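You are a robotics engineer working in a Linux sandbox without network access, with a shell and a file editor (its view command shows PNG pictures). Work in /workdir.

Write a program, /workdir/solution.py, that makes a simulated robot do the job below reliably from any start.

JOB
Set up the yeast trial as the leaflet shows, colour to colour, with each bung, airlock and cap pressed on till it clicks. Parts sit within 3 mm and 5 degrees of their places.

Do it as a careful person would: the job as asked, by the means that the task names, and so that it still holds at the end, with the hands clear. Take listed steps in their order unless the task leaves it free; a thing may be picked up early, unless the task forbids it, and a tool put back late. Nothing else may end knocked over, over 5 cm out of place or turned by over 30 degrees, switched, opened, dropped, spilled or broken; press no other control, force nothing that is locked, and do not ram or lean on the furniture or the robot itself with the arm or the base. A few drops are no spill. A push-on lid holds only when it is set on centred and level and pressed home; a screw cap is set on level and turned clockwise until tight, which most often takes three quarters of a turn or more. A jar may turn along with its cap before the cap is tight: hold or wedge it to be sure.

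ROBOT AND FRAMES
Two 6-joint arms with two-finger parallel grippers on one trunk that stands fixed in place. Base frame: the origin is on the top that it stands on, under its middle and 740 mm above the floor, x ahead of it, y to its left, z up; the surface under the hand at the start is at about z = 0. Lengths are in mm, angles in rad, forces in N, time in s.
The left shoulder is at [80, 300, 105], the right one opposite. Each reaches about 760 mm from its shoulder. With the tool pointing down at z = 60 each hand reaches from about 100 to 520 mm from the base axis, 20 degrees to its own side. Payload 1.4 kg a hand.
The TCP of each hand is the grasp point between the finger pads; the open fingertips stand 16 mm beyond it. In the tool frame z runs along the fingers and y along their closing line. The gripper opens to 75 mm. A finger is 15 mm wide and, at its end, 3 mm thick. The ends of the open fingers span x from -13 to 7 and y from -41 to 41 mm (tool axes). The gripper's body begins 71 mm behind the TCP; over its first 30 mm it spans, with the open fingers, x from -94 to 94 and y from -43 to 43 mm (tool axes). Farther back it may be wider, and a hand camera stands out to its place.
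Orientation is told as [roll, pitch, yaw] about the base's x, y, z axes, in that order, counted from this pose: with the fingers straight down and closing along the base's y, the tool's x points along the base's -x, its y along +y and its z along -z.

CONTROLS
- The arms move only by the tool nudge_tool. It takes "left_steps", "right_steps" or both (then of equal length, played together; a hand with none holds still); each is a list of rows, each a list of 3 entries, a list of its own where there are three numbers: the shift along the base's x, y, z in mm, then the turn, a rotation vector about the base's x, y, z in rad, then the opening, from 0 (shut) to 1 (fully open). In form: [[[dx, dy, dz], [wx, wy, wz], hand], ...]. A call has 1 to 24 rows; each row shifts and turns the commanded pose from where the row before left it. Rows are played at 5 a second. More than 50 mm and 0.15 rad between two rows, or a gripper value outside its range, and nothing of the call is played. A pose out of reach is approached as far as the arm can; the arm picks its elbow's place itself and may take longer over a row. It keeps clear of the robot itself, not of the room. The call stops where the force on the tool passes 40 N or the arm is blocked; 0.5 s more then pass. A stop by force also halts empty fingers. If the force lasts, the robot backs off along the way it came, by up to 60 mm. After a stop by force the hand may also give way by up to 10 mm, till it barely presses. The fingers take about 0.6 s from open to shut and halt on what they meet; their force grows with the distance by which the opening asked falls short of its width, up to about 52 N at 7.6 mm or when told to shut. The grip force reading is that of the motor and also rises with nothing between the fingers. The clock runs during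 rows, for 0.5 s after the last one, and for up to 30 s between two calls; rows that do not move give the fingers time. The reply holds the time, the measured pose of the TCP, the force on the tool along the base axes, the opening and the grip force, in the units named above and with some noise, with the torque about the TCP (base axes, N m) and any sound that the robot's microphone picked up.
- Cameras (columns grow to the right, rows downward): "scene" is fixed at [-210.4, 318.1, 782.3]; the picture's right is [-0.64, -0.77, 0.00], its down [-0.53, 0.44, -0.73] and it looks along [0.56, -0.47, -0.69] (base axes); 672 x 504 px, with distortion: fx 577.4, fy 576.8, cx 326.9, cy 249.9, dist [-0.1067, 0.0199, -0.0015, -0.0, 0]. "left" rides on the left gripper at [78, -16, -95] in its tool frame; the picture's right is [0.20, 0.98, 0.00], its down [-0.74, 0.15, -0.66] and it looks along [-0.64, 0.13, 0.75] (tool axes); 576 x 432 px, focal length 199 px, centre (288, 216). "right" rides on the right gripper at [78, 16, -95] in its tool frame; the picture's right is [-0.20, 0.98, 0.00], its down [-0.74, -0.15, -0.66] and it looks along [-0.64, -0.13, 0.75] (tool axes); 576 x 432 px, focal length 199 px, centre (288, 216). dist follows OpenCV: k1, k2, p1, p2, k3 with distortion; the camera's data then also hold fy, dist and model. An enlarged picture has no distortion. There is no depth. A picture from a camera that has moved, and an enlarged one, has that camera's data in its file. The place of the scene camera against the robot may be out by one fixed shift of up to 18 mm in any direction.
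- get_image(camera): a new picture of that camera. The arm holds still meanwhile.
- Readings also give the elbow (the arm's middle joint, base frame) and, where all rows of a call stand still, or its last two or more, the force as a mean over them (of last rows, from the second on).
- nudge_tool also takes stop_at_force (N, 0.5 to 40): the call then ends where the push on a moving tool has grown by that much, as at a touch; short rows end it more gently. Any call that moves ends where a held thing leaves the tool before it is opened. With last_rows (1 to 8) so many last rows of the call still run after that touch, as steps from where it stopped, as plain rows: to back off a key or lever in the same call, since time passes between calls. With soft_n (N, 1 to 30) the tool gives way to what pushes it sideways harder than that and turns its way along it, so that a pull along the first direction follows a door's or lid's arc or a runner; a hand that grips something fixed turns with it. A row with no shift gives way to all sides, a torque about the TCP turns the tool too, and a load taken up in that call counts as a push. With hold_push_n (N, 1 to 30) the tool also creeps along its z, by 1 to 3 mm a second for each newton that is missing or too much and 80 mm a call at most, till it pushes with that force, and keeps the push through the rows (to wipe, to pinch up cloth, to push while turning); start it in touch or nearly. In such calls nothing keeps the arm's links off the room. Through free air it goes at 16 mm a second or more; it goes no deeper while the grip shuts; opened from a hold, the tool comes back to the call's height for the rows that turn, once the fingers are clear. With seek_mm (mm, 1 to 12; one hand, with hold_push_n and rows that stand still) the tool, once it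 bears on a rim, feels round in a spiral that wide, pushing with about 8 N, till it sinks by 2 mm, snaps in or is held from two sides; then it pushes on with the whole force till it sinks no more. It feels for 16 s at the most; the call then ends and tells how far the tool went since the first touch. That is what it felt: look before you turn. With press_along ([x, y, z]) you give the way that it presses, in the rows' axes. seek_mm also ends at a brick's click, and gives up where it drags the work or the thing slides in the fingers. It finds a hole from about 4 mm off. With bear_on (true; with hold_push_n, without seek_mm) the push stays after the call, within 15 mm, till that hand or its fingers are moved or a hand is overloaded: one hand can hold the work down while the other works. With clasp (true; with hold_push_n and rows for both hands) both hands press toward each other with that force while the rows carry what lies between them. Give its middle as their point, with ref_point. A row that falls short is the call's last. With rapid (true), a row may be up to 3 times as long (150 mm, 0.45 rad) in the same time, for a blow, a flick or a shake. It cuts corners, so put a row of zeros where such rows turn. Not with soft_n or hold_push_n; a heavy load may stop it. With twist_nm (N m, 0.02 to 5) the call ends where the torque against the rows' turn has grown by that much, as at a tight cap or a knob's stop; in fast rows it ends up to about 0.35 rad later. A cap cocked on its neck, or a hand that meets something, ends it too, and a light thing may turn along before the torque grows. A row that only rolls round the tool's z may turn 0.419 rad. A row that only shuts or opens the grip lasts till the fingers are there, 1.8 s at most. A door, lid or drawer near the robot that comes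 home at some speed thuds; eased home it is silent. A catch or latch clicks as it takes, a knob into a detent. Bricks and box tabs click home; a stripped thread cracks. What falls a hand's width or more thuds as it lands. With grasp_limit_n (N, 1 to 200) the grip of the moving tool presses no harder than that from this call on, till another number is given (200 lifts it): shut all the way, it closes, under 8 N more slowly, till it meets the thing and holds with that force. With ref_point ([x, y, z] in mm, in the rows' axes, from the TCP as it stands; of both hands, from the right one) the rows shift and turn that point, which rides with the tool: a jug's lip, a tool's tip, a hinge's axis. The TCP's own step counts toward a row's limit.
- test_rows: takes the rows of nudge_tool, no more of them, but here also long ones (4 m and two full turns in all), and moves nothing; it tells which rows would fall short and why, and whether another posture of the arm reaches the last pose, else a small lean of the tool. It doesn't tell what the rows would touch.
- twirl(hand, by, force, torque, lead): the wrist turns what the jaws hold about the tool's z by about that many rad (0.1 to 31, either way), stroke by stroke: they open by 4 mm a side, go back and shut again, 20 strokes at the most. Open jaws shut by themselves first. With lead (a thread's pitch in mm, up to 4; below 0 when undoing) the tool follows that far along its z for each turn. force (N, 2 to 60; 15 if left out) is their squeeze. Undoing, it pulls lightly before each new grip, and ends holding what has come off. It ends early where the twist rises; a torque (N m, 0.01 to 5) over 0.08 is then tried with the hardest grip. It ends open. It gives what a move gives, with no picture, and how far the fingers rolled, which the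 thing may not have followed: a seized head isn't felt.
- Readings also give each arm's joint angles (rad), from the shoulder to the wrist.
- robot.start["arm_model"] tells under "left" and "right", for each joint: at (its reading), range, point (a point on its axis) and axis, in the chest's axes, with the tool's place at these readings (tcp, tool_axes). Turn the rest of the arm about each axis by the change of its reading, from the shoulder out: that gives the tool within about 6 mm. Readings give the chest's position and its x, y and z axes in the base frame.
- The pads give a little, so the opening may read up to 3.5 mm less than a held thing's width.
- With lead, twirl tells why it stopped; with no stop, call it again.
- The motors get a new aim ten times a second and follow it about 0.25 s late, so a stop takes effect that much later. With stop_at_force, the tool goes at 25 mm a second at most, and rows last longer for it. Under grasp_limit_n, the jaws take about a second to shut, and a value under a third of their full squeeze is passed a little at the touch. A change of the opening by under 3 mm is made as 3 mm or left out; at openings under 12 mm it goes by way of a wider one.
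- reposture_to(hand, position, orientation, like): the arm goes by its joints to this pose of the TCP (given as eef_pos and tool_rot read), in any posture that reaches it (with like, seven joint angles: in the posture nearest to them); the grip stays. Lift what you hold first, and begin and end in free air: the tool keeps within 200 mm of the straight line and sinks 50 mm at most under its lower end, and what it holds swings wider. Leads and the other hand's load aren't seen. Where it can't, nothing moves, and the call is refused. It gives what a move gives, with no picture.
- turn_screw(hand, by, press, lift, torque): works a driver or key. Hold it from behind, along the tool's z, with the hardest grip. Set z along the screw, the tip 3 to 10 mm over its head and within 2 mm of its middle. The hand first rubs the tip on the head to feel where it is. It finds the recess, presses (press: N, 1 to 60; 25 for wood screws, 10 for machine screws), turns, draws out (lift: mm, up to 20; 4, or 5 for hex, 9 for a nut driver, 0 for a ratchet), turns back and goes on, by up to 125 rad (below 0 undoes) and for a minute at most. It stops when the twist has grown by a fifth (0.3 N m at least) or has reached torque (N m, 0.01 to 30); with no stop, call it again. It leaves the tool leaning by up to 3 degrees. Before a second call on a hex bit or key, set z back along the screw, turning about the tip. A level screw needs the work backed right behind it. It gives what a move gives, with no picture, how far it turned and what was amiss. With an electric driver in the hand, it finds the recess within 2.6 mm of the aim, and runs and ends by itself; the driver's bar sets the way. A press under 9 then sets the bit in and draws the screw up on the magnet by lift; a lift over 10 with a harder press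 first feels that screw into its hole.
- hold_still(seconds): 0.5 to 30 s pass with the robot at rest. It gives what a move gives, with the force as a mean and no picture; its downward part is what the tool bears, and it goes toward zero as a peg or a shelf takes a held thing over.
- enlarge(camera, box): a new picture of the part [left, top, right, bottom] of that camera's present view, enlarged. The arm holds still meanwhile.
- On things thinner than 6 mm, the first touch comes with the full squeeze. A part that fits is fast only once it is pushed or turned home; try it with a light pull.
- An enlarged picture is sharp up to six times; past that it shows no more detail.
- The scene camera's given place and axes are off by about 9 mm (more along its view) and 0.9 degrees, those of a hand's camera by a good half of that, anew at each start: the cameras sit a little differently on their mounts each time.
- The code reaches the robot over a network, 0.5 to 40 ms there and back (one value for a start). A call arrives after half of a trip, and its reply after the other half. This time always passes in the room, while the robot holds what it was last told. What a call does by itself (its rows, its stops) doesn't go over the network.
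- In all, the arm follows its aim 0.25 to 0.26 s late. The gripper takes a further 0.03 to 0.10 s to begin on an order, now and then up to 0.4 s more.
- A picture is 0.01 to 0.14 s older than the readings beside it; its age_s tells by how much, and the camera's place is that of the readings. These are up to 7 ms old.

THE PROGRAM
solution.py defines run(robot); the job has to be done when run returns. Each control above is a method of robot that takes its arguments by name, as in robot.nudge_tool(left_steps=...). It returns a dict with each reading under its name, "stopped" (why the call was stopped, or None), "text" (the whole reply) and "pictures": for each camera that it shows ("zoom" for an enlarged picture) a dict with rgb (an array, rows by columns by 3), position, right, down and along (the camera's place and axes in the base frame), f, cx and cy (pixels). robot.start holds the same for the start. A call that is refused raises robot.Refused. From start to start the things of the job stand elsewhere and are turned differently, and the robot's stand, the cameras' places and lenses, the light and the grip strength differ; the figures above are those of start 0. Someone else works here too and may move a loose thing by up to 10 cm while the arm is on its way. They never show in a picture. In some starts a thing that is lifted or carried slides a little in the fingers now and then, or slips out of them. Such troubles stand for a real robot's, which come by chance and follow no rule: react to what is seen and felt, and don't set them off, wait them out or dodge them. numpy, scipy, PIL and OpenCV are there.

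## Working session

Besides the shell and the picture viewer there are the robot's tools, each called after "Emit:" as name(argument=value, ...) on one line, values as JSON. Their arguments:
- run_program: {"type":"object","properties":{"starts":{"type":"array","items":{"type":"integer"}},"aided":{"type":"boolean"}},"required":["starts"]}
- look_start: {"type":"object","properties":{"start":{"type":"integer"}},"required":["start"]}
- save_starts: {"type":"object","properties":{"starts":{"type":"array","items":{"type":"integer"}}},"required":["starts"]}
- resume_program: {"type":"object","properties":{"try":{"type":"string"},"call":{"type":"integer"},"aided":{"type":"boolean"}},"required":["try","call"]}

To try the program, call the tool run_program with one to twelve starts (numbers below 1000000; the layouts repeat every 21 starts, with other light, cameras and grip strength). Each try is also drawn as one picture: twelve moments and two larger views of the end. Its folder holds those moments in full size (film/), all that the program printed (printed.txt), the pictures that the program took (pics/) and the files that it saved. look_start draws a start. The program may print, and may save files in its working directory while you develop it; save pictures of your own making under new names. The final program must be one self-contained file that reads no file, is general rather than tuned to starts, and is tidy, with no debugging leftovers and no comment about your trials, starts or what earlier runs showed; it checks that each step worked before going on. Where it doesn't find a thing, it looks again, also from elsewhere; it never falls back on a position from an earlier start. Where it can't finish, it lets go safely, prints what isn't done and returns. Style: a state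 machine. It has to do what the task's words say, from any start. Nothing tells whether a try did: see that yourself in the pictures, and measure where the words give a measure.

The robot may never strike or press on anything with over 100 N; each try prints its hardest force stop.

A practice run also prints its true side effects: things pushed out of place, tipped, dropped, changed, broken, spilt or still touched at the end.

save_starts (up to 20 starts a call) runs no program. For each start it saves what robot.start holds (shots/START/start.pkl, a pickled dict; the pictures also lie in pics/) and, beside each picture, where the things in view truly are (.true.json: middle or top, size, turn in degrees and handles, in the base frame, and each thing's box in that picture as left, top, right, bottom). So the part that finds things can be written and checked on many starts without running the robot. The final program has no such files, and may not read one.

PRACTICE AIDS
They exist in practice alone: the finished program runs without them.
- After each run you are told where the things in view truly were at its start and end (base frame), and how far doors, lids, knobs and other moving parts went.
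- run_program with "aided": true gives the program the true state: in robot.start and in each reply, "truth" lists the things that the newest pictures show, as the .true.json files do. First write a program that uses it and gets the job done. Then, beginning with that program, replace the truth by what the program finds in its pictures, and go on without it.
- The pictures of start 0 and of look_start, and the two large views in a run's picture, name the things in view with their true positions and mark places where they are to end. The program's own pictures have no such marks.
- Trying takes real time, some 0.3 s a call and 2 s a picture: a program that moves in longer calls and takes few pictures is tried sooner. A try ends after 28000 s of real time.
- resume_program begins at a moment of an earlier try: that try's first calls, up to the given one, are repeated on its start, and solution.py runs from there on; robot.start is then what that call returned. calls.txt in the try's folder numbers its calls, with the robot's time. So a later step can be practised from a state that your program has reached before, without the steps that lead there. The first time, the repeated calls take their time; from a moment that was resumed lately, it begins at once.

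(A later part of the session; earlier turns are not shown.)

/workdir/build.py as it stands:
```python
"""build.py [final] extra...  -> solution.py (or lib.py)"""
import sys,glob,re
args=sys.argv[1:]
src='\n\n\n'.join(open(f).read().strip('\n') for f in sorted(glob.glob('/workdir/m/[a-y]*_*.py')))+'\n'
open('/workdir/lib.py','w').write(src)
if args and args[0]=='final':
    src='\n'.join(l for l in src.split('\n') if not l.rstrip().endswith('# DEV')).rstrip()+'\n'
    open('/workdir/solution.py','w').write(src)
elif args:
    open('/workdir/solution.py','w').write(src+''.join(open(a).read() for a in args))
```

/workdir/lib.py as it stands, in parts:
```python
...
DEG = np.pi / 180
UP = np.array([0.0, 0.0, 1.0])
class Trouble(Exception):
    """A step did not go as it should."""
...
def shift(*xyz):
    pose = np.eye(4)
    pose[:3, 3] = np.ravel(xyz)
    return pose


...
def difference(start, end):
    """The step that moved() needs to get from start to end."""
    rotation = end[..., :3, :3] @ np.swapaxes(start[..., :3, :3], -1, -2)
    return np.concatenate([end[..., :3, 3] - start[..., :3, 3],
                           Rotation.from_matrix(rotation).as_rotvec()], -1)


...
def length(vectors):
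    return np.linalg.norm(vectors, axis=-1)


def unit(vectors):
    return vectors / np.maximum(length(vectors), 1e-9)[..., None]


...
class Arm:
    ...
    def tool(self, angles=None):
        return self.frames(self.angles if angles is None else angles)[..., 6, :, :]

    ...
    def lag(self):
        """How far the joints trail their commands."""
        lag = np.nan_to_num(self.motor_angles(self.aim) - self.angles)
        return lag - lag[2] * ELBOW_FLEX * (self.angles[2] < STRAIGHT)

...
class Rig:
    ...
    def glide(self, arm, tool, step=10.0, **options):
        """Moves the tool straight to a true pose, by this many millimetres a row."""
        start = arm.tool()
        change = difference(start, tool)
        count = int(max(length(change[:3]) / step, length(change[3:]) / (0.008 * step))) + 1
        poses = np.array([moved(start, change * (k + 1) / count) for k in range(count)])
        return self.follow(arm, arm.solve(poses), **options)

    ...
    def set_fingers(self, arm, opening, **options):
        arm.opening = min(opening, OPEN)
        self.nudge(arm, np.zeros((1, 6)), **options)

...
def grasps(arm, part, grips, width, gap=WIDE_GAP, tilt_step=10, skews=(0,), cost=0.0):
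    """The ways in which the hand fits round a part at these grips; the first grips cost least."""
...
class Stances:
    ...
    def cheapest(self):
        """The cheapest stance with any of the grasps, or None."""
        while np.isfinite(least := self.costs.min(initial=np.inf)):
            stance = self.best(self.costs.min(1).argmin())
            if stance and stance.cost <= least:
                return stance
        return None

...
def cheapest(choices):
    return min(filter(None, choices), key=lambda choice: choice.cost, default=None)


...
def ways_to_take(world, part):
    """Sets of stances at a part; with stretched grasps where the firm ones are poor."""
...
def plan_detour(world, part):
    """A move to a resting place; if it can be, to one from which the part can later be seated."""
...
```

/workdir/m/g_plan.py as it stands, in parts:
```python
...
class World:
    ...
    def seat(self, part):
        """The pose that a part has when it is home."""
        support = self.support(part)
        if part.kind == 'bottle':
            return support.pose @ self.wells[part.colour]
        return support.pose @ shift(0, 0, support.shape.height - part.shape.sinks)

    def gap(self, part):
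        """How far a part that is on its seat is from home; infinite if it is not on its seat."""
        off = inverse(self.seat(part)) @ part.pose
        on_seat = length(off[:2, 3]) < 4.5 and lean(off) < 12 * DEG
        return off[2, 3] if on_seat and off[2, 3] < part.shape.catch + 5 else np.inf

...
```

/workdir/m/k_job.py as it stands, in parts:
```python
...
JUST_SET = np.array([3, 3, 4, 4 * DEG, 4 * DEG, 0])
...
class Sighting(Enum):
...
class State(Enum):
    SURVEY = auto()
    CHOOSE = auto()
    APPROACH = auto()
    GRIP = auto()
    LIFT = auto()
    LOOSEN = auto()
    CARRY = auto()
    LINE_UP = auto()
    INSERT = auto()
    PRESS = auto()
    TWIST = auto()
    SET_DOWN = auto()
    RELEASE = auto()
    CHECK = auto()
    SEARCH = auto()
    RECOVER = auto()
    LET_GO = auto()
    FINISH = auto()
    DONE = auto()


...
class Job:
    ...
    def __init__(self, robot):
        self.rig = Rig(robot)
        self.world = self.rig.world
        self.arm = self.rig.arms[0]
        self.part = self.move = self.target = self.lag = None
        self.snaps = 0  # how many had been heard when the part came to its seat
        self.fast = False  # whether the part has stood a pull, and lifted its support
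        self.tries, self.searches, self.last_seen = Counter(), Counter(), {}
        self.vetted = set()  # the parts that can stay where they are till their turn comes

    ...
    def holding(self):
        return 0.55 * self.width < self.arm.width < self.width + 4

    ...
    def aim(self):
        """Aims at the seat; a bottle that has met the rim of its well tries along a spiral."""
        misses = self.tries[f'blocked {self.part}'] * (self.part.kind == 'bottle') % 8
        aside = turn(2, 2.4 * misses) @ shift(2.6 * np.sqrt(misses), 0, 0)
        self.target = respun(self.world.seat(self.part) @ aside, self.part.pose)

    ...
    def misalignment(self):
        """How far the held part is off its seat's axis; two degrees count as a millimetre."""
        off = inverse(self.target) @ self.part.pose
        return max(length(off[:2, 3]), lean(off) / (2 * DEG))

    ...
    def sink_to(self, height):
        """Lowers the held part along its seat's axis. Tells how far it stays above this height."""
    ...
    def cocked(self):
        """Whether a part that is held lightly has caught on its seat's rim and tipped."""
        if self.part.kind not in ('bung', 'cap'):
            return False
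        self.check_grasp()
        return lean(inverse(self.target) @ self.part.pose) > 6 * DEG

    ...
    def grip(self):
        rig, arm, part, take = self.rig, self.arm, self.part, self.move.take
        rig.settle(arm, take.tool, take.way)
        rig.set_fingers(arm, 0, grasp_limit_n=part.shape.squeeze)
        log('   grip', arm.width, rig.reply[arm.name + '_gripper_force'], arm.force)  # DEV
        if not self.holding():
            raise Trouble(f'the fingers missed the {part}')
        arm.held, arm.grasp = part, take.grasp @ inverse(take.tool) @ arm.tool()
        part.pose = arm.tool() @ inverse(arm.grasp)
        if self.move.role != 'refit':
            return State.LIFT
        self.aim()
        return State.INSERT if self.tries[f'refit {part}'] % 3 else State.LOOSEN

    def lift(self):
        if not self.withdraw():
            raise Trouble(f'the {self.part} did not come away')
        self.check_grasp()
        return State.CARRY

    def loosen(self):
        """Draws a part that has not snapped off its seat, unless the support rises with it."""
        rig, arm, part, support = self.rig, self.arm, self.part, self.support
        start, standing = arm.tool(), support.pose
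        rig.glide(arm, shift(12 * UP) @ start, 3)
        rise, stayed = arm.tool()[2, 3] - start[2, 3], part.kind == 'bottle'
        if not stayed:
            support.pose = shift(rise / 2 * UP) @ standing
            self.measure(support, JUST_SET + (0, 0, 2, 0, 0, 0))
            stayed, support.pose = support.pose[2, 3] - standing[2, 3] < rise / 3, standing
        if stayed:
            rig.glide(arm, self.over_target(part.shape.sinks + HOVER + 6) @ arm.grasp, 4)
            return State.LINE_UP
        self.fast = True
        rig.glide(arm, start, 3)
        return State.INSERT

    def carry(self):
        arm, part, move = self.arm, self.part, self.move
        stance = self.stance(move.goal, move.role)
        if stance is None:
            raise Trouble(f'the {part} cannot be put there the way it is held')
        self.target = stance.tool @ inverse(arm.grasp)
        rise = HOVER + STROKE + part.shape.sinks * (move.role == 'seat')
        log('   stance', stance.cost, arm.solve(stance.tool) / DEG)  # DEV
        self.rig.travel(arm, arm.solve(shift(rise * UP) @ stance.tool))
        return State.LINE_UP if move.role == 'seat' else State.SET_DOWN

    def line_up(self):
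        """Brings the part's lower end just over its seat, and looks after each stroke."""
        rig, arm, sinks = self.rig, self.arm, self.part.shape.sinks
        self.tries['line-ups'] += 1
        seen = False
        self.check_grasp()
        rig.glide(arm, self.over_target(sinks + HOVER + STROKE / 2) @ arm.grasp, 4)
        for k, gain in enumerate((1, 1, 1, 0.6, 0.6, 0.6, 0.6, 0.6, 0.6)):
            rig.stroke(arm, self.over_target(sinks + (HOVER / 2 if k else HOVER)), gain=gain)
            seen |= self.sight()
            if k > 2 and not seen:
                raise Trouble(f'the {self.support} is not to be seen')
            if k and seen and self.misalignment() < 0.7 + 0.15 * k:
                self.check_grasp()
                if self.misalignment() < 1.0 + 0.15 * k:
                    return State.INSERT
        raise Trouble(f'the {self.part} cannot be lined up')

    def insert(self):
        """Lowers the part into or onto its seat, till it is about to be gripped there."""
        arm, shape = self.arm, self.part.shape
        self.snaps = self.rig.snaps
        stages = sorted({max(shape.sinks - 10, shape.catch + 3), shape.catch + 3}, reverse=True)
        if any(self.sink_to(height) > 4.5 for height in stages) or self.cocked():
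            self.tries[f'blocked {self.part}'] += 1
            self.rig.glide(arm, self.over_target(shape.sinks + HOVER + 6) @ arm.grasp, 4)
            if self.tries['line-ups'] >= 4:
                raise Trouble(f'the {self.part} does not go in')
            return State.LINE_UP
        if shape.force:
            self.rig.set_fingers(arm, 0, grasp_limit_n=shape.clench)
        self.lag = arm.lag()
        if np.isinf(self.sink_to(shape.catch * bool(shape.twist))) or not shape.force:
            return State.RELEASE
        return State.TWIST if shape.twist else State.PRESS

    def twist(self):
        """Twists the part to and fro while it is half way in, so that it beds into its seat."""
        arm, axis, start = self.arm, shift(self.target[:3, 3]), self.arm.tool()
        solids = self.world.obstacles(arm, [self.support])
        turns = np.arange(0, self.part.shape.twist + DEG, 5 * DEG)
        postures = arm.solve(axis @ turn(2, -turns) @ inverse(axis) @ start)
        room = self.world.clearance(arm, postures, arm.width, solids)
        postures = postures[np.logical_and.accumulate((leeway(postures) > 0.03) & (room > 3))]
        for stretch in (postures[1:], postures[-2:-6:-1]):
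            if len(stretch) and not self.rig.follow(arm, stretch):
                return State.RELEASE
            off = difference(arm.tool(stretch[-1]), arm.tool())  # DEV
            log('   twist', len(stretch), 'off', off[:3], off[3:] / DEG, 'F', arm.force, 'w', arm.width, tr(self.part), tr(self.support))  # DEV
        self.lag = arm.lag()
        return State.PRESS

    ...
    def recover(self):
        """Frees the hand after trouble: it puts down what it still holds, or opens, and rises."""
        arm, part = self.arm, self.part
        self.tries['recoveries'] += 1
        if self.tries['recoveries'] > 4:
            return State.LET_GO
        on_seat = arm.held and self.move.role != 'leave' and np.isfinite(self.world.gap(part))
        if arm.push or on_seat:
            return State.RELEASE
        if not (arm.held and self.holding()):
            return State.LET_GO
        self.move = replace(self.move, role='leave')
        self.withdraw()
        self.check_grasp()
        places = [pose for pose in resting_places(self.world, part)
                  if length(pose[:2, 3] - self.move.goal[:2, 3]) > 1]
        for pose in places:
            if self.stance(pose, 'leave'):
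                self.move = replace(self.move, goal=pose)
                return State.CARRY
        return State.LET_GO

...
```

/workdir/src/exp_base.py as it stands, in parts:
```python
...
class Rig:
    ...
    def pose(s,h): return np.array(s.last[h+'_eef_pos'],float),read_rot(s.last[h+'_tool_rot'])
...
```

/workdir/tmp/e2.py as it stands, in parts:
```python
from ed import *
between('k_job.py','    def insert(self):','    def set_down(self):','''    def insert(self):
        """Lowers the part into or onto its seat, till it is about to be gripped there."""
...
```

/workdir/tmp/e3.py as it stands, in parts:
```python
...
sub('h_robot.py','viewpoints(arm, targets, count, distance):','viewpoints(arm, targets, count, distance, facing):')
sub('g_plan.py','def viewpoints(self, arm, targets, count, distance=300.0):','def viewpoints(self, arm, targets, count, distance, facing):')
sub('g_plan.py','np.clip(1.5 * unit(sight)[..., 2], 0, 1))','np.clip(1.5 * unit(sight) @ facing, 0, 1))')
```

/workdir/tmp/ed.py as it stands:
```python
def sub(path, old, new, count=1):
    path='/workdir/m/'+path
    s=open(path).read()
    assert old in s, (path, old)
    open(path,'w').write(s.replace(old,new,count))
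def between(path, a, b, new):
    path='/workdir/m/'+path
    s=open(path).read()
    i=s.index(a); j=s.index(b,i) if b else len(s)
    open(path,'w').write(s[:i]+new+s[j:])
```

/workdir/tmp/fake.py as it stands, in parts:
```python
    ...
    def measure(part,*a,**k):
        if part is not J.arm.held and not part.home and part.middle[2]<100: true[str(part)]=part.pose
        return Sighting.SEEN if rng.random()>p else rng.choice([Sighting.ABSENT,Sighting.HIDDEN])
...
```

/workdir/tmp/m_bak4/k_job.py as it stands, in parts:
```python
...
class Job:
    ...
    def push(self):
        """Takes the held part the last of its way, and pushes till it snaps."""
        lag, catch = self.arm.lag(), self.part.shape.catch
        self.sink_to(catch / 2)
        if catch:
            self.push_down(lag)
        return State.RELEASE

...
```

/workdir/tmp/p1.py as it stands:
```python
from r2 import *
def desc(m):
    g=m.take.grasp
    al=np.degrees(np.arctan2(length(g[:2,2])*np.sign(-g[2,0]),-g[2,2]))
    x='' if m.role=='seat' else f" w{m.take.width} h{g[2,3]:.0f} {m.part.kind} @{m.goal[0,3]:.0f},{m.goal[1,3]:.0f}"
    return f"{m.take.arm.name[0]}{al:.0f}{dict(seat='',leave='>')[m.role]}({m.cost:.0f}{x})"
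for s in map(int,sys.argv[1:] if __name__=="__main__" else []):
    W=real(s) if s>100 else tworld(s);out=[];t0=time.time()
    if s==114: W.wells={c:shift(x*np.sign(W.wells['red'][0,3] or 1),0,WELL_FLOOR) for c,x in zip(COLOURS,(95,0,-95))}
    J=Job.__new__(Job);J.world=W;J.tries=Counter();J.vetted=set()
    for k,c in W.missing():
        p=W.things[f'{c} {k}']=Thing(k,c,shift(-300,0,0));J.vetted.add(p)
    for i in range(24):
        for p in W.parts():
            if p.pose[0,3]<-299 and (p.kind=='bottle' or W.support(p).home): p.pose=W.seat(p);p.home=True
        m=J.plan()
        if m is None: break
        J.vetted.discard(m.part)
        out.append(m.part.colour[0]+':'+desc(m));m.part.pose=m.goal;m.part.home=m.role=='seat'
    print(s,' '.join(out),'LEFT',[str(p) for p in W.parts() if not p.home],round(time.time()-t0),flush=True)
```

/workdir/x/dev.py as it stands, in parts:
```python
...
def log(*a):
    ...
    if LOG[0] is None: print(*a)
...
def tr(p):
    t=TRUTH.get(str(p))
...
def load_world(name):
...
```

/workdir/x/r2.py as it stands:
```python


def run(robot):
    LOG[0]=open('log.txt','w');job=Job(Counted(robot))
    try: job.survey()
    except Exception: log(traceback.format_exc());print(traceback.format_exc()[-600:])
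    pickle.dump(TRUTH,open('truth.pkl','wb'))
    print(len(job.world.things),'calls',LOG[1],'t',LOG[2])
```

```bash
cd /workdir && cp -r m tmp/m_bak11 && cat > tmp/e.py <<'EOF'
from ed import *
f='k_job.py'
sub(f,"""    INSERT = auto()
    PRESS = auto()
    TWIST = auto()
""","""    INSERT = auto()
    ENGAGE = auto()
    TWIST = auto()
    PRESS = auto()
""")
sub(f,"""        self.fast = False  # whether the part has stood a pull, and lifted its support
""","""        self.entered = False  # whether the part is so far in that it may hang on its seat
        self.fast = False  # whether the part has stood a pull, and lifted its support
""")
sub(f,"""        self.fast = False
        self.vetted.discard""","""        self.entered = self.fast = False
        self.vetted.discard""")
between(f,"""        if self.move.role != 'refit':
            return State.LIFT
""","""    def lift(self):""","""        self.entered = self.world.at_seat(part)
        if not self.entered:
            return State.LIFT
        self.aim()
        again = self.move.role == 'refit' and self.tries[f'refit {part}'] % 3
        return State.ENGAGE if again and self.misalignment() < 3 else State.LOOSEN

""")
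between(f,"""    def loosen(self):""","""    def carry(self):""",'''    def loosen(self):
        """Draws a part a little off its seat, and sees whether the support rises with it."""
        rig, arm, support, move = self.rig, self.arm, self.support, self.move
        start, standing = arm.tool(), support.pose
        rig.glide(arm, shift(12 * UP) @ start, 3)
        if self.part.kind != 'bottle':
            rise = arm.tool()[2, 3] - start[2, 3]
            support.pose = shift(rise / 2 * UP) @ standing
            seen = self.measure(support, JUST_SET + (0, 0, 2, 0, 0, 0)) is Sighting.SEEN
            risen, support.pose = support.pose[2, 3] - standing[2, 3], standing
            self.fast = risen > rise / 3 if seen else move.role == 'refit'
            log('   loosen', rise, risen, seen, tr(self.part), tr(support))  # DEV
        if self.fast:
            self.move = replace(move, role='refit', goal=self.target)
            rig.glide(arm, start, 3)
            return State.ENGAGE
        self.move, self.entered = replace(move, role=move.role.replace('refit', 'seat')), False
        return State.LIFT

''')
sub(f,"""        self.tries['line-ups'] += 1
        seen = False
""","""        self.tries['line-ups'] += 1
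        if self.tries['line-ups'] > 4:
            raise Trouble(f'the {self.part} does not go in')
        seen = False
""")
between(f,"""    def insert(self):""","""    def twist(self):""",'''    def insert(self):
        """Lowers the part into or onto its seat, till the seat is about to grip it."""
        shape = self.part.shape
        self.snaps, self.entered = self.rig.snaps, True
        stages = sorted({max(shape.sinks - 10, shape.catch + 3), shape.catch + 3}, reverse=True)
        if any(self.sink_to(height) > 4.5 for height in stages) or self.cocked():
            self.tries[f'blocked {self.part}'] += 1
            return State.LOOSEN
        return State.ENGAGE

    def engage(self):
        """Grips the part harder, and lowers it as far as it goes without a push."""
        arm, shape = self.arm, self.part.shape
        if shape.force:
            self.rig.set_fingers(arm, 0, grasp_limit_n=shape.clench)
        self.lag = arm.lag()
        if np.isinf(self.sink_to(shape.catch * bool(shape.twist))) or not shape.force:
            return State.RELEASE
        return State.TWIST if shape.twist else State.PRESS

''')
sub(f,"""        on_seat = arm.held and self.move.role != 'leave' and np.isfinite(self.world.gap(part))
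        if arm.push or on_seat:
            return State.RELEASE
""","""        if arm.held and self.entered:
            deep = arm.push or np.isfinite(self.world.gap(part)) or not self.holding()
            return State.RELEASE if deep or self.tries['recoveries'] > 2 else State.LOOSEN
""")
f='g_plan.py'
sub(f,'''    def gap(self, part):''','''    def at_seat(self, part):
        """Whether a part is in touch with its seat, be it askew."""
        return bool(self.support(part)) and (length(difference(self.seat(part), part.pose)[:3])
                                             < part.shape.sinks + 6)

    def gap(self, part):''')
EOF
PYTHONPATH=tmp python3 tmp/e.py && python3 build.py x/dev.py x/r1.py && python3 build.py && cat tmp/ed.py && cat tmp/fake.py && cat m/f_find.py
```

```text
def sub(path, old, new, count=1):
    path='/workdir/m/'+path
    s=open(path).read()
    assert old in s, (path, old)
    open(path,'w').write(s.replace(old,new,count))
def between(path, a, b, new):
    path='/workdir/m/'+path
    s=open(path).read()
    i=s.index(a); j=s.index(b,i) if b else len(s)
    open(path,'w').write(s[:i]+new+s[j:])
# logic test of the state machine: kinematic robot, stubbed sight, random faults
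from w import *
import w,dv,io,contextlib,collections
G=Job.run.__globals__
def run(path,seed,p):
    rng=np.random.default_rng(seed);W=load_world(path);true={k:t.pose.copy() for k,t in W.things.items()};J=Job.__new__(Job);count=collections.Counter()
    class Robot:
        class Refused(Exception): pass
        pose={a.name:a.reading.copy() for a in W.arms};width={a.name:75. for a in W.arms};start={}
        def reply(s,stopped=None,text=''):
            r=dict(stopped=stopped,text=text,time_s=0,pictures={})
            for h,P in s.pose.items():
                r.update({h+'_eef_pos':P[:3,3],h+'_tool_rot':Rotation.from_matrix((P@inverse(FINGERS_DOWN))[:3,:3]).as_euler('xyz'),h+'_grip_width':s.width[h],h+'_ft_force':[0,0,0],h+'_moment':0,h+'_gripper_force':0})
            return r
        def test_rows(s,**k):
            n=len(list(k.values())[0]);assert 1<=n<=24
            return dict(text='every row is in reach' if rng.random()>p/8 else 'right hand would fall short: row '+', '.join(map(str,range(rng.integers(n)+1,n+1)))+' (row 3: x)')
        def nudge_tool(s,**k):
            count['calls']+=1;h='left' if 'left_steps' in k else 'right';rows=k[h+'_steps'];arm=W.arms[h=='right'];stop=None;text=''
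            assert 1<=len(rows)<=24
            if rng.random()<p/8: rows=rows[:rng.integers(len(rows))];stop='force'
            for d,r,o in rows:
                assert length(np.array(d))<=50 and length(np.array(r))<=.15 and 0<=o<=1,(d,r,o)
                s.pose[h]=moved(s.pose[h],np.r_[d,r])
                if o>0: s.width[h]=o*75
                elif s.width[h]>J.width+4: s.width[h]=J.width-1 if rng.random()>p else 0
            if arm.held and rng.random()<p/6: s.width[h]=0;stop='left the tool'
            if arm.push and rng.random()<.4: text='heard: snap'
            return s.reply(stop,text)
    R=Robot();rig=Rig.__new__(Rig);rig.robot,rig.arms,rig.world,rig.snaps=R,W.arms,W,0
    G['Rig']=lambda r:rig;Job.__init__(J,R)
    for a in W.arms: a.update(R.reply());a.aim=a.reading
    J.survey=lambda:State.CHOOSE;rig.look=lambda a:None
    def measure(part,*a,**k):
        if part is not J.arm.held and not part.home and part.middle[2]<100: true[str(part)]=part.pose
        return Sighting.SEEN if rng.random()>p else rng.choice([Sighting.ABSENT,Sighting.HIDDEN])
    J.measure=measure
    G['find_parts']=lambda v,c,k,kn,u:[(1,Thing(k[0],c,true[f'{c} {k[0]}']))]*(rng.random()<.5)
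    G['LOG']=[None,0,0];G['ctr']=G['tr']=lambda *a:'';G['log']=print;G['traceback']=traceback;G['save_state']=lambda *a:0;G['trace']=lambda *a:0
    buf=io.StringIO();t0=time.time()
    with contextlib.redirect_stdout(buf):
        try: J.run()
        except Exception: print('CRASH',traceback.format_exc())
    L=buf.getvalue();open(f'tmp/fake_{seed}.txt','w').write(L)
    tr_=collections.Counter(' '.join(x for x in l.split() if x not in COLOURS+KINDS+('left','right','TROUBLE','the')) for l in L.split('\n') if l.startswith('TROUBLE'))
    print(path[5:17],p,'home',sum(x.home for x in W.parts()),count['calls'],round(time.time()-t0),dict(tr_),L[L.find('CRASH'):][-500:] if 'CRASH' in L else '',flush=True)
if __name__=='__main__':
    for i,s in enumerate(sys.argv[2:]): run(glob.glob(f'runs/0[234]*_start{s}/state.pkl')[-1],int(s),float(sys.argv[1]))

# ---------------------------------------------------------------- finding things

ON_TABLE = np.array([30, 30, 2, 0, 0, 0.5])
ANYHOW = np.array([30, 30, 30, 0.5, 0.5, 0.5])
SEARCH = (16, 12, 8, 5, 3, 1.5, 1)
REACH = 800.0


def table_grid(step):
    x, y = np.meshgrid(np.arange(-80, 860, step), np.arange(-800, 600, step))
    return np.stack([x, y, 0 * x], -1).astype(float)


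def in_reach(points):
    return np.hypot(points[..., 0] - 60, np.abs(points[..., 1]) - 300) < REACH


def find_leaflet(points):
    """The leaflet, as the leaning plane that holds the most features."""
    points = points[in_reach(points) & (points[:, 2] > 15) & (points[:, 2] < CEILING)]
    best = (0, None, None)
    for yaw in np.arange(-120, 120, 0.5) * DEG:
        face = turn(2, yaw) @ turn(1, LEAFLET_LEAN - np.pi / 2)
        local = points @ face[:3, :3]
        alike = np.abs(local[:, 2] - local[:, 2:]) < 3
        if alike.size and alike.sum(1).max() > best[0]:
            best = (alike.sum(1).max(), face, local[alike[alike.sum(1).argmax()]])
    count, face, local = best
    if count < 15:
        return None
    local = local[np.abs(local[:, 1] - np.median(local[:, 1])) < 420]
    low, high = np.sort(local[:, 1])[[1, -2]]
    depth = np.median(local[:, 2])
    centre = ((CEILING / 2 - 9 - face[2, 2] * depth) / face[2, 0], (low + high) / 2, depth)
    log('leaflet', count, round(high - low))  # DEV
    return Thing('leaflet', 'white', face @ shift(centre))


def best_views(thing, views, count):
    """The views in which most of a thing's colour shows where the thing is thought to be."""
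    worth = np.zeros(len(views))
    for k, view in enumerate(views):
        if view.shows(thing.middle[None], past_hand=False)[0]:
            points, normals = outline(thing, thing.pose, view)
            pixels, depth = view.project(points)
            if len(points):
                inside = pixels - normals * 5 * view.focal / depth.mean()
                coloured = view.shows(points) * sample(view.tinted(thing.colour), inside[None])[0]
                worth[k] = coloured.mean() ** 2 * cv2.contourArea(pixels.astype(np.float32)) ** 0.4
    return [views[k] for k in np.argsort(-worth)[:count] if worth[k] > 0.08 * worth.max()]


def find_block(kind, tint, views, taken=()):
    """The rack or the stand, as the place where the views agree that its top face lies."""
    _, high, long, wide, _ = SHAPES[kind].solids[0]
    grid = table_grid(5) + high * UP
    votes, voters = np.zeros((2,) + grid.shape[:2])
    for view in views:
        seen = view.shows(grid.reshape(-1, 3)).reshape(votes.shape) & in_reach(grid)
        votes += seen * sample(view.tinted(tint), view.project(grid)[0])
        voters += seen
    agreed = (votes / (voters + 0.5)) ** 2
    for thing in taken:
        local = np.abs(apply(inverse(thing.pose), grid))
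        agreed[(local[..., :2] < np.add(thing.shape.solids[0][2:4], 8)).all(-1)] = 0
    best, around = (0.0, None), np.indices((81, 81))[::-1].transpose(1, 2, 0) * 5.0 - 200
    for yaw in np.arange(0, 180, 3) * DEG:
        beyond = (np.abs(around @ turn(2, yaw)[:2, :2]) - (long, wide)).max(-1)
        score = cv2.filter2D(agreed, -1, ((beyond < 0) * 2.0 - (beyond < 15)) / (beyond < 0).sum())
        if score.max() > best[0]:
            best = (score.max(), shift(*grid.reshape(-1, 3)[score.argmax(), :2], 0) @ turn(2, yaw))
    if best[0] < 0.12:
        return None
    thing = Thing(kind, tint, best[1])
    thing.pose, score = fit(thing, best_views(thing, views, 10), ON_TABLE, SEARCH[2:])
    log(kind, round(best[0], 2), round(score, 2))  # DEV
    return thing


def label_points(rack, side):
    """Points of the three labels, if they are on this long side of the rack."""
    face = side * rack.shape.solids[0][3]
    return apply(rack.pose, np.array([[(place + x, face, 21) for x in (-14, -7, 0, 7, 14)]
                                      for place in WELLS]))


def find_wells(rack, views, things):
    """The pose of a bottle in each well, in the rack's frame, by the colour of the well's label."""
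    solids = TRUNK + [each for thing in things if thing is not rack for each in thing.solids()]
    readings = []
    for side in (-1, 1):
        votes = np.zeros((3, 3))
        for (k, label), view in itertools.product(enumerate(label_points(rack, side)), views):
            if side * unit(view.eye - label[2]) @ rack.pose[:3, 1] > 0.2:
                sight = np.linspace(label, view.eye, 40, axis=1)
                seen = view.shows(label) & (gaps(sight, 0, solids) > 3)
                pixels = view.project(label)[0][None]
                votes[k] += [(seen * sample(view.tinted(colour), pixels)).mean()
                             for colour in COLOURS]
        log('labels', side, votes.round(1).tolist())  # DEV
        readings += [(votes[range(3), order].sum(), order)
                     for order in itertools.permutations(range(3))]
    *_, (rival, _), (best, order) = sorted(readings)
    if best < 1.3 * rival + 1.5:
        return None
    return {COLOURS[colour]: shift(place, 0, WELL_FLOOR) for place, colour in zip(WELLS, order)}


def coloured_spots(views, colour):
    """Places where blobs of a colour, of about the size of a part, meet in several views."""
    blobs = []
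    for k, view in enumerate(views):
        mask = cv2.morphologyEx(view.tinted(colour), cv2.MORPH_CLOSE, np.ones((3, 3)))
        _, _, stats, centres = cv2.connectedComponentsWithStats(mask)
        for area, ray in zip(stats[1:, 4], view.rays(centres[1:] + 0.5)):
            if area > 20 and ray[2] < 0.1:
                span = np.sqrt(area * (ray @ view.pose[:3, 2]) ** 3) / view.focal
                blobs.append((k, span, *view.eye, *ray))
    if len(blobs) < 2:
        return []
    source, spans, eyes, rays = np.split(np.array(blobs), [1, 2, 5], axis=1)
    pairs = np.argwhere((source < source.T) & (rays @ rays.T < np.cos(6 * DEG)))
    if not len(pairs):
        return []
    points = triangulate(np.arange(pairs.size) // 2, eyes[pairs.ravel()], rays[pairs.ravel()])
    points = points[in_reach(points) & (points[:, 2] > -12) & (points[:, 2] < 240)]
    depth = points @ rays.T - (eyes * rays).sum(1)
    miss = np.sqrt(np.maximum(cdist(points, eyes) ** 2 - depth**2, 0))
    size = depth * spans.T
    support = np.maximum(1 - (miss / 14) ** 2, 0) * (size > 19) * (size < 62)
    spots = []
    while len(points) and len(spots) < 14 and support.sum(1).max() > 1.2:
        best = support.sum(1).argmax()
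        spots.append(points[best])
        support[:, support[best] > 0] = 0
        support[length(points - points[best]) < 28] = 0
    return spots


def resting_height(shape, pose):
    """How high the lowest point of a round part lies."""
    return min(pose[2, 3] + z * pose[2, 2] - solid[4] * np.sin(lean(pose))
               for solid in shape.solids for z in solid[:2])


def guesses(kind, spot, usual):
    """Poses in which a part may be at a spot, each with how far it may be off."""
    shape = SHAPES[kind]
    leans = (90 * (kind == 'airlock'),) if usual else (0, 45, 90, 135, 180)
    for angle in leans:
        for yaw in range(0, 360, 30) if angle % 180 else (0,):
            attitude = turn(2, yaw * DEG) @ turn(1, angle * DEG)
            pose = shift(spot) @ attitude @ shift(0, 0, -shape.middle)
            height = resting_height(shape, pose)
            if usual and abs(height) < 12 + 0.3 * shape.height:
                yield shift(0, 0, -height) @ pose, ON_TABLE
            elif not usual and height > -18:
                yield pose, ANYHOW


def stem_contrast(pose, views):
    """How much the place of an airlock's white stem stands out from what is beside it."""
    total = 0.0
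    for view in views:
        stem = apply(pose, np.linspace((0, 0, 4), (0, 0, 17), 6))
        aside = 8 * unit(np.cross(pose[:3, 2], view.eye - stem[0]))
        probes = np.array([stem + aside * k for k in (-1, -0.25, 0.25, 1)])
        if view.shows(probes.reshape(-1, 3)).all():
            grey = sample(view.rgb, view.project(probes)[0]).min(-1).mean(1)
            contrast = (grey[1:3].max() - grey[[0, 3]].mean()) / (grey.mean() + 10)
            total += np.clip(contrast, -0.1, 0.25)
    return total / max(len(views), 1)


def liquid_contrast(pose, views):
    """How much darker a bottle is below its label than above it."""
    probes = apply(pose, np.linspace((0, 0, 12), (0, 0, 108), 17))
    greys = [sample(view.rgb, view.project(probes)[0][None]).mean(-1)[0]
             for view in views if view.shows(probes).all()]
    return sum(0.1 * (grey[-4:].mean() - grey[:4].mean()) / (grey.mean() + 10)
               for grey in greys) / max(len(views), 1)


def identify(kind, colour, spot, views, usual):
    """The best fit of a kind of part at a spot: its score and the part."""
    tried, near = [], None
    for pose, spread in guesses(kind, spot, usual):
        part = Thing(kind, colour, pose)
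        near = best_views(part, views, 4) if near is None else near
        part.pose, score = fit(part, near, spread, SEARCH[:5])
        tried.append((score, len(tried), part, spread))
    fits = [(0.0, None)]
    for _, _, rough, spread in sorted(tried, reverse=True)[:2]:
        near = best_views(rough, views, 5)
        for part in (rough, rough.flipped()) if lean(rough.pose) > 45 * DEG else (rough,):
            part.pose, score = fit(part, near, spread)
            if end_contrast := {'airlock': stem_contrast, 'bottle': liquid_contrast}.get(kind):
                score += end_contrast(part.pose, near)
            height = resting_height(part.shape, part.pose)
            score -= 0.03 * max(0, -height - 3, usual * height - 3)
            fits.append((score * (len(near) > 1), part))
    return max(fits, key=lambda each: each[0])


def find_parts(views, colour, kinds, known, usual):
    """The likeliest parts of a colour, one of each kind at most, apart from the known things.

    usual tells whether to seek them as they usually stand on the table, or in any pose.
    Gives pairs of how sure a part is, and the part.
    """
    def worth(choice):
        crowded = any(gaps(a.middle[None, None], 0, b.solids())[0] < 8
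                      for (_, a), (_, b) in itertools.permutations(filter(None, choice), 2))
        return -1 if crowded else sum(sureness for sureness, _ in filter(None, choice))

    solids = TRUNK + [each for thing in known for each in thing.solids()
                      if thing.colour == colour or thing.kind not in KINDS]
    spots = [spot for spot in coloured_spots(views, colour)
             if gaps(spot[None, None], 0, solids)[0] > 6]
    least, options = 0.45 if usual else 0.55, []
    for kind in kinds:
        fits = [identify(kind, colour, spot, views, usual) for spot in spots]
        options.append([None] + [(score - least, part) for score, part in fits if score > least])
    log(colour, usual, [(part.kind, *part.middle.round().tolist(), round(float(score + least), 2)) for each in options for score, part in each[1:]])  # DEV
    return list(filter(None, max(itertools.product(*options), key=worth)))
```

```bash
cd /workdir && ./py tmp/d3.py 042_start1184/state "yellow airlock"; cat tmp/r2.py | head -40; cat tmp/w.py | head -60
```

```text
042_start1184/state [725.7 -56.9  15.7] lean 90.0 [ 0.6 -0.8 -0. ]
    wood stand [697.9 150.7  14.1] lean 0.0 [-1.  0.  0.]
    yellow airlock [725.7 -56.9  15.7] lean 90.0 [ 0. -0.  1.]
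    blue cap [581.4 -34.    8. ] lean 0.0 [ 1.  0. -0.]
[('left', np.float64(15.424478041820036)), ('right', np.float64(16.697957557951618))] True False 14.02420687675476
left flaws [ 0.4  0.3 -0.2  0.6 -1.  -3. ] [11.4  2.6 -4.7] [-0.  -1.2  0. ]
      left 34 105 ik 116 lee 350 55 [-26.9 -31.2 -47.7 -48.2 -48.3]
         q [-28.5  78.5 -64.9  11.2  -9.9  41.3] table -26.9 ball 158 159 things [30.5] way [-6.  -6.  -0.5  6.   6. ]
         q [-29.4  74.3 -54.3   2.8  -6.8  45.8] table -31.2 ball 77 159 things [28.8] way [-6.  -6.   1.   5.7  6. ]
         q [-27.3  70.8 -40.5 -14.9 -15.5  44.9] table -47.7 ball 158 159 things [28.3] way [-6.  -6.  -6.  -6.   2.3]
      left 34 1890 ik 3067 lee 6671 1508 [-16.7 -18.6 -19.3 -19.5 -19.9]
         q [-23.   79.3 -63.8   6.5 -17.3 -25.4] table -16.7 ball 23 159 things [-13.] way [-6.  -3.3  1.8 -2.9 -4.5]
         q [-26.5  78.8 -67.4  16.9 -19.6  54.1] table -18.6 ball 77 159 things [17.1] way [-6.   2.2  6.   6.   6. ]
         q [-30.5  77.6 -64.9  14.6  -1.7  45.7] table -19.3 ball 77 159 things [24.3] way [-3.9  4.5  6.   6.   6. ]
      left 9 628 ik 4861 lee 8964 2348 [4.2 4.  3.8 3.8 2.3]
         q [-27.9  74.3 -63.4  23.7 -10.6  55.1] table 4.2 ball 77 159 things [5.1] way [2.8 4.6 6.  6.  6. ]
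         q [-31.3  76.3 -67.6  26.    5.8  45.1] table 4.0 ball 77 159 things [8.8] way [6.  6.  6.  5.6 6. ]
         q [-31.2  76.1 -66.3  23.3   4.3  45.3] table 3.8 ball 77 159 things [9.5] way [6. 6. 6. 6. 6.]
right flaws [ 0.3  0.3 -0.7 -2.7 -0.4 -2.1] [-1.5  0.5 -3.3] [-0.1 -1.2  0. ]
      right 34 105 ik 0 lee 543 0 [-99]
      right 34 1890 ik 206 lee 10943 125 [-10.2 -10.4 -10.6 -10.8 -12.6]
         q [ 24.9  73.9 -62.7  28.8 -28.7  55.8] table -10.2 ball 77 159 things [14.8] way [4.8 6.  6.  6.  6. ]
         q [ 25.4  72.1 -57.9  24.7 -30.7  55.5] table -10.4 ball 77 159 things [11.3] way [4.9 6.  6.  6.  6. ]
         q [ 25.9  71.  -54.4  21.1 -32.7  55.1] table -10.6 ball 77 159 things [8.5] way [5. 6. 6. 6. 6.]
      right 9 628 ik 183 lee 4428 109 [4.4 4.1 3.8 3.5 3.5]
         q [ 27.2  75.1 -66.8  36.7 -29.8  72.5] table 4.4 ball 77 159 things [17.4] way [6. 6. 6. 6. 6.]
         q [ 27.7  74.1 -64.1  34.4 -32.1  72.5] table 4.1 ball 77 159 things [18.1] way [6. 6. 6. 6. 6.]
         q [ 28.3  73.6 -62.3  32.6 -34.4  72.6] table 3.8 ball 77 159 things [15.3] way [6. 6. 6. 6. 6.]
from w import *
def real(s):
    W=load_world(glob.glob(f'runs/029_start{s}/state.pkl')[0])
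    for a in W.arms: a.angles=a.rest.copy()
    return W
if __name__=='__main__':
  for s,n in ((113,'yellow airlock'),(113,'red cap'),(116,'blue airlock'),(118,'red airlock'),(19,'yellow airlock'),(19,'red cap'),(123,'yellow airlock')):
    W=real(s) if s>100 else tworld(s);p=W.things[n];print(s,n,p.middle.round(),p.pose[:3,2].round(2))
    for a in W.arms:
        sol=W.obstacles(a,[p],parked=True)
        if length(p.middle[:2]-a.foot[:2,3])>780: continue
        G=[(h,w,z) for h,w in ((8,9),(15,9),(34,34),(40,34),(58,34),(76,34),(83,34)) for z in (13,)] if p.kind=='airlock' else [(8,41,12),(8,41,15)]
        for h,w,z in G:
            out=[]
            for mis in (0,12,24):
                poses=np.array([shift(0,0,h)@turn(0,m*DEG)@turn(1,np.pi-t)@shift(-1,0,-z) for t in np.arange(-180,180,4)*DEG for m in {mis,-mis}])
                tools=(p.pose@turn(2,np.arange(0,360,5)*DEG)@poses[:,None]).reshape(-1,4,4)
                q=a.solve(tools);ok=(leeway(q)>.03)&(np.abs(tools[:,2,1])<.5);q=q[ok];tools=tools[ok]
                if not len(q): out.append('-');continue
                c=W.clearance(a,q,w+16,sol);i=c.argmax()
                out.append(f'{c[i]:.0f} tilt {180-lean(tools[i])/DEG:.0f} slant {np.arcsin(tools[i][2,1])/DEG:.0f} lee {leeway(q[i])/DEG:.0f}')
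            print('  ',a.name,h,z,out)
from dv import *
def tworld(s):
    T=truth(s);st=pickle.load(open(f'shots/{s}/start.pkl','rb'));arms=[Arm(h,st) for h in ('left','right')]
    W=World(arms);W.doubt=0
    for a in arms: a.angles=a.rest.copy()
    for n,t in T.items():
        c=np.array(t['centre']);k=n.split()
        if k[0] in COLOURS:
            h=SHAPES[k[1]].height
            W.things[n]=Thing(k[1],k[0],shift(c)@turn(2,t['yaw']*DEG)@turn(1,-t['tilt']*DEG)@shift(0,0,-h/2))
    t=T['airlock stand'];W.things['wood stand']=Thing('stand','wood',shift(*t['centre'][:2],0)@turn(2,t['yaw']*DEG))
    ry=t['yaw'];sc=np.array(t['centre'][:2]);t=T.get('leaflet',dict(yaw=-90,centre=[670,-200,133]));y=t['yaw']
    W.things['white leaflet']=Thing('leaflet','white',shift(t['centre'])@turn(2,(y+90)*DEG)@shift(-18,0,0)@turn(1,LEAFLET_LEAN-np.pi/2))
    y=ry;c={-90:sc+(-80,290),-45:sc+(-262,148),0:(400,70)}.get(int(y))
    r=W.things['cork rack']=Thing('rack','cork',shift(*c,0)@turn(2,y*DEG))
    W.wells={c:shift(x,0,WELL_FLOOR) for c,x in zip(COLOURS,(-95,0,95))}
    return W
if __name__=='__main__':
    for s in range(20):
        T=truth(s);print(s,len(T),T.get('leaflet',{}).get('yaw'),T.get('leaflet',{}).get('centre'),T.get('airlock stand',{}).get('centre'),sorted({f'{c} {k}' for c in COLOURS for k in KINDS}-set(T)))
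    for s in (0,8,11):
        f=pickle.load(open(f'runs/008_start{s}/found.pkl','rb'))[2]
        print(s,[(t.kind,t.pose[:3,3].round(),np.degrees(np.arctan2(t.pose[1,1 if t.kind=='leaflet' else 0],t.pose[0,1 if t.kind=='leaflet' else 0])).round()) for t in f[:3]])
```

```bash
cd /workdir && cat runs/041_start1184/printed.txt | tail -20; ls runs/041_start1184 runs/041_start1184/pics | head -30; wc -l runs/041_start1184/calls.txt; tail -5 runs/041_start1184/calls.txt | cut -c1-200; grep -n "yellow airlock" runs/042_start1184/log.txt | head -20 | cut -c1-260
```

```text
Not in place: yellow airlock, yellow cap
runs/041_start1184:
calls.txt
film
film.png
pics
printed.txt
solution.py

runs/041_start1184/pics:
000_left.json
000_left.png
000_right.json
000_right.png
000_scene.json
000_scene.png
011_left.json
011_left.png
014_left.json
014_left.png
018_left.json
018_left.png
024_left.json
024_left.png
028_left.json
028_left.png
031_left.json
031_left.png
035_left.json
035_left.png
038_left.json
764 runs/041_start1184/calls.txt
760 992.8 s test_rows
761 994.3 s nudge_tool
762 994.4 s enlarge
763 1024.4 s test_rows
764 1029.5 s nudge_tool
38:[232 363s] yellow airlock [725.7 -56.9  15.7] lean 90.0 T0:[716.0, -58.0, 17.0] tilt 90 yaw 124.0
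62:[265 427s]    move yellow airlock right leave 18.66 0 w 9 h -2.12 tilt 130.0 [ 28.3  73.6 -62.3  32.6 -34.4  72.6] [ 438.  -308.1]
63:[265 427s] APPROACH yellow airlock
64:[276 455s]    measure yellow airlock 0.1 0.0 0.92 [724.8 -56.6  16. ] lean 89.0 d [ 2.4  2.3 -0.4] T0:[692.0, -118.0, 17.0] tilt 90 yaw -159.0
65:[276 455s] TROUBLE the yellow airlock is not where it was
66:[276 455s] RECOVER yellow airlock
67:[276 455s] LET_GO yellow airlock
68:[282 462s] CHOOSE yellow airlock
69:[282 462s] SEARCH yellow airlock
72:[293 479s]    found yellow airlock [ 708.4 -115.2    9. ] lean 90.0 T0:[692.0, -118.0, 17.0] tilt 90 yaw -159.0
73:[293 479s] CHOOSE yellow airlock
360:[736 996s]    move yellow airlock right leave 23.76 4 w 9 h 5.73 tilt -100.0 [  25.    71.6  -61.4   48.7  -10.7 -108.7] [ 362.  -128.1]
361:[736 996s] APPROACH yellow airlock
362:[747 1042s]    measure yellow airlock 0.61 0.97 0.98 [ 704.2 -117.4   14.6] lean 90.5 d [-4.3 -2.3  6. ] T0:[692.0, -118.0, 17.0] tilt 90 yaw -159.0
363:[750 1045s]    measure yellow airlock 0.59 0.97 1.0 [ 703.6 -116.4   14.1] lean 90.8 d [-0.8  0.9 -0.3] T0:[692.0, -118.0, 17.0] tilt 90 yaw -159.0
364:[750 1045s] GRIP yellow airlock
367:[753 1048s] LIFT yellow airlock
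368:[756 1050s]    measure yellow airlock 0.54 0.96 1.0 [ 707.8 -111.    57.1] lean 89.1 d [ 5.9 -1.  -0.1] T0:[696.0, -113.0, 58.0] tilt 90 yaw -132.0
369:[756 1050s] CARRY yellow airlock
371:[762 1063s] SET_DOWN yellow airlock
```

```bash
cd /workdir && cat > tmp/d4.py <<'EOF'
from w import *
from p1 import desc
f,name=sys.argv[1:3]
W=load_world(f'runs/{f}.pkl');p=W.things[name];P0=p.pose
for a in W.arms: a.angles=a.rest.copy()
foot=min((a.foot[:3,3] for a in W.arms),key=lambda f:length(f-p.middle));u=unit((p.middle-foot)*(1,1,0))
for d in map(float,sys.argv[3:]):
    p.pose=shift(d*u)@P0
    for dar in (0,4,8):
        W.daring=dar;t=time.time();T=ways_to_take(W,p)
        m=plan_detour(W,p) if T else None
        print(d,dar,[(k.arm.name,k.grasps.width,round(k.cheapest().cost,1),round(np.arcsin(abs(k.cheapest().tool[2,1]))/DEG)) for k in T],m and desc(m),round(time.time()-t),flush=True)
        if m: break
EOF
./py tmp/d4.py 042_start1184/state "yellow airlock" 0 10 20 30 45 60
```

```text
0.0 0 [('left', 9, np.float64(15.4), 36), ('right', 9, np.float64(16.7), 35)] l136>(18 w9 h-3 airlock @318,-202) 14
10.0 0 [('left', 9, np.float64(22.9), 36), ('right', 9, np.float64(16.3), 32)] r124>(18 w9 h-1 airlock @318,-278) 13
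20.0 0 [('right', 9, np.float64(17.1), 32)] r128>(19 w9 h-2 airlock @318,-278) 13
30.0 0 [] None 6
30.0 4 [('left', 9, np.float64(19.5), 54), ('right', 9, np.float64(15.2), 54)] r-90>(18 w9 h14 airlock @340,-284) 30
45.0 0 [] None 5
45.0 4 [('left', 9, np.float64(24.6), 60), ('right', 9, np.float64(16.0), 60)] r-90>(18 w9 h14 airlock @340,-284) 26
60.0 0 [] None 5
60.0 4 [('right', 9, np.float64(16.9), 66)] r-90>(18 w9 h14 airlock @340,-284) 21
```

```bash
cd /workdir && grep get_image runs/041_start1184/calls.txt | awk '{printf "%s ", $1}'; echo; awk '{if ($2-p>20) print $1,$2,$4; p=$2}' runs/041_start1184/calls.txt | tr '\n' ';'; echo; cat runs/041_start1184/pics/011_left.json; sed -n 1,60p m/d_view.py; sed -n 15,45p runs/042_start1184/log.txt | cut -c1-220
```

```text
9 12 15 20 23 26 29 32 35 38 41 46 51 54 57 60 63 66 69 74 79 84 87 90 93 96 99 102 107 110 115 120 123 126 135 140 143 148 151 154 157 160 163 166 
167 266.1 test_rows;196 326.8 test_rows;658 855.6 test_rows;710 940.0 test_rows;763 1024.4 test_rows;
{"position": [340.0, 305.9, 467.7], "right": [0.6283, -0.2101, 0.7491], "down": [-0.7327, -0.4835, 0.4789], "along": [0.2616, -0.8498, -0.4577], "f": 199.1, "cx": 288.0, "cy": 216.0, "age_s": 0.049}
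# ---------------------------------------------------------------- pictures

# hue from, hue to (degrees) and least saturation, once the table is made grey
TINTS = {'red': (-15, 10.5, 0.36), 'yellow': (40, 62, 0.38), 'blue': (205, 240, 0.3),
         'cork': (10.5, 31, 0.25), 'wood': (27, 44, 0.22)}
WIDE = dict(f=199.1, cx=288.0, cy=216.0, rgb=np.zeros((432, 576, 3), np.uint8))


def sample(image, pixels):
    """Values of an image at places whose pixel centres lie at half numbers."""
    grid = (pixels - 0.5).astype(np.float32)
    return cv2.remap(image, grid[..., 0], grid[..., 1], cv2.INTER_LINEAR,
                     borderMode=cv2.BORDER_REPLICATE).astype(float)


class View:
    """A picture of a hand's camera, with the posture in which it was taken."""

    def __init__(self, arm, picture, other=None):
        self.arm, self.rgb = arm, picture['rgb']
        self.focal, self.centre = picture['f'], np.array([picture['cx'], picture['cy']])
        self.size = np.array(self.rgb.shape[1::-1])
        self.reading, self.opening = arm.reading, arm.width
        self.reported = camera_pose(picture) if 'along' in picture else arm.reading @ arm.mount
        self.other = (other, other.angles, other.width) if other else None
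        self.slack, self.backlash = np.zeros(6), BACKLASH * arm.heading
        self.features, self.matches = None, {}
        self.place()

    def place(self):
        """Works out where the camera was, by the arm's present calibration."""
        self.angles = self.arm.motor_angles(self.reported @ inverse(self.arm.mount)) - self.backlash
        self.pose = self.arm.camera(self.angles + self.slack)
        self.eye, self.cache = self.pose[:3, 3], {}

    def project(self, points):
        local = (points - self.eye) @ self.pose[:3, :3]
        depth = np.maximum(local[..., 2], 1.0)
        return local[..., :2] / depth[..., None] * self.focal + self.centre, depth

    def rays(self, pixels):
        flat = (pixels - self.centre) / self.focal
        return unit(np.c_[flat, np.ones(len(flat))] @ self.pose[:3, :3].T)

    def hidden(self):
        """The pixels that the robot's own arms cover."""
        if 'hidden' not in self.cache:
            mask = np.zeros(self.rgb.shape[:2], np.uint8)
            for arm, angles, opening in filter(None, [(self.arm, self.angles, self.opening),
                                                      self.other]):
                centres, radii = arm.balls(angles, opening)
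                pixels, depth = self.project(centres)
                stretch = length(centres - self.eye) / depth
                for k in np.nonzero((depth > radii + 8) & (stretch < 2.5))[0]:
                    size = (radii[k] + 2) * self.focal / depth[k] * np.sqrt(stretch[k])
                    cv2.circle(mask, pixels[k].astype(int).tolist(), int(size), 1, -1)
            self.cache['hidden'] = cv2.morphologyEx(mask, cv2.MORPH_CLOSE, np.ones((9, 9)))
        return self.cache['hidden']

[148 230s] red True [('bottle', 173.0, 26.0, 60.0, 0.76), ('bottle', 173.0, 26.0, 60.0, 0.75), ('bung', 763.0, 244.0, 9.0, 0.54), ('bung', 90.0, -75.0, 20.0, 0.99), ('airlock', 516.0, 192.0, 16.0, 0.86), ('cap', 765.0, 2
[148 230s] yellow True [('bottle', 6.0, 164.0, 59.0, 0.67), ('bottle', 6.0, 164.0, 59.0, 0.67), ('bung', 260.0, -140.0, 20.0, 0.95), ('bung', 482.0, -41.0, 10.0, 0.56), ('airlock', 733.0, -66.0, 15.0, 0.87), ('cap', 482.
[148 230s] blue True [('bottle', 367.0, -38.0, 60.0, 0.79), ('bung', 581.0, -34.0, 9.0, 0.49), ('bung', 342.0, 226.0, 21.0, 1.0), ('airlock', 414.0, -126.0, 16.0, 1.01), ('cap', 582.0, -34.0, 9.0, 1.0), ('cap', 343.0, 22
[148 230s] level [0.1 0.1 0.5] [ 0.1 -0.   0.7 -0.5 -0.6 -0.2 -0.5  0.   0.3  0.2  0.4]
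[232 363s] BA 58 2970 0.19 0.92 [211, 198, 320, 193, 351, 267, 108, 62, 45, 345, 266, 102, 323, 437, 478, 323, 238, 310, 321, 240, 73, 203, 352, 205, 180, 356, 471, 31, 108, 352, 402, 107, 300, 160, 212, 362, 276, 226, 7
[232 363s] leaflet 435 388
[232 363s] rack 0.8 0.89
[232 363s] stand 0.71 0.87
[232 363s] red True [('bottle', 172.0, 26.0, 60.0, 0.88), ('bung', 763.0, 244.0, 9.0, 0.54), ('bung', 89.0, -75.0, 21.0, 0.97), ('airlock', 516.0, 193.0, 16.0, 0.85), ('cap', 765.0, 245.0, 7.0, 0.96)]
[232 363s] yellow True [('bottle', 6.0, 164.0, 60.0, 0.72), ('bottle', 6.0, 164.0, 60.0, 0.72), ('bung', 482.0, -41.0, 10.0, 0.47), ('bung', 260.0, -140.0, 22.0, 0.94), ('airlock', 732.0, -67.0, 16.0, 0.88), ('cap', 482.
[232 363s] blue True [('bottle', 367.0, -39.0, 60.0, 0.86), ('bung', 341.0, 226.0, 22.0, 1.0), ('airlock', 413.0, -127.0, 17.0, 0.97), ('cap', 581.0, -34.0, 8.0, 0.98), ('cap', 343.0, 224.0, 10.0, 0.47)]
[232 363s] level [ 0.  -0.  -0.6] [ 0.1  0.1  0.2 -0.3 -0.4 -0.2  0.1  0.  -0.   0.5  0. ]
[232 363s] labels -1 [[12.4, 0.0, 0.0], [0.0, 9.6, 0.0], [0.0, 0.0, 16.6]]
[232 363s] labels 1 [[0.0, 0.0, 0.0], [0.0, 0.0, 0.0], [0.0, 0.0, 0.0]]
[232 363s] white leaflet [408.9 349.8 131.8] lean 60.0 
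[232 363s] cork rack [409.1  69.8  19.8] lean 0.0 
[232 363s] wood stand [697.9 150.7  14.1] lean 0.0 
[232 363s] red bottle [172.5  26.   63.7] lean 0.0 T0:[164.0, 26.0, 64.0] tilt 0 yaw -115.0
[232 363s] red bung [ 89.5 -75.4  13.8] lean 0.0 T0:[80.0, -75.0, 14.0] tilt 0 yaw -41.0
[232 363s] red airlock [507.  200.4  15.8] lean 90.0 T0:[498.0, 200.0, 17.0] tilt 90 yaw 139.0
[232 363s] red cap [764.8 245.    7.5] lean 0.0 T0:[755.0, 243.0, 8.0] tilt 0 yaw -24.0
[232 363s] yellow bottle [  6.2 163.9  63.8] lean 0.0 T0:[-3.0, 165.0, 64.0] tilt 0 yaw -108.0
[232 363s] yellow bung [ 259.7 -139.9   14.1] lean 0.0 T0:[250.0, -140.0, 14.0] tilt 0 yaw 160.0
[232 363s] yellow airlock [725.7 -56.9  15.7] lean 90.0 T0:[716.0, -58.0, 17.0] tilt 90 yaw 124.0
[232 363s] yellow cap [481.9 -40.7   8.1] lean 0.0 T0:[473.0, -41.0, 8.0] tilt 0 yaw -65.0
[232 363s] blue bottle [366.6 -38.7  64. ] lean 0.0 T0:[357.0, -39.0, 64.0] tilt 0 yaw 169.0
[232 363s] blue bung [341.4 225.8  14.6] lean 0.0 T0:[333.0, 226.0, 14.0] tilt 0 yaw 130.0
[232 363s] blue airlock [ 424.5 -131.1   16.5] lean 90.0 T0:[415.0, -131.0, 17.0] tilt 90 yaw -22.0
[232 363s] blue cap [581.4 -34.    8. ] lean 0.0 T0:[572.0, -34.0, 8.0] tilt 0 yaw -148.0
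[232 363s] CHOOSE 
[232 363s]    move red cap left leave 15.65 0 w 41 h 19.49 tilt 50.0 [ -4.8  70.2 -59.4  28.3  -0.3   3.8] [ 340. -240.]
```

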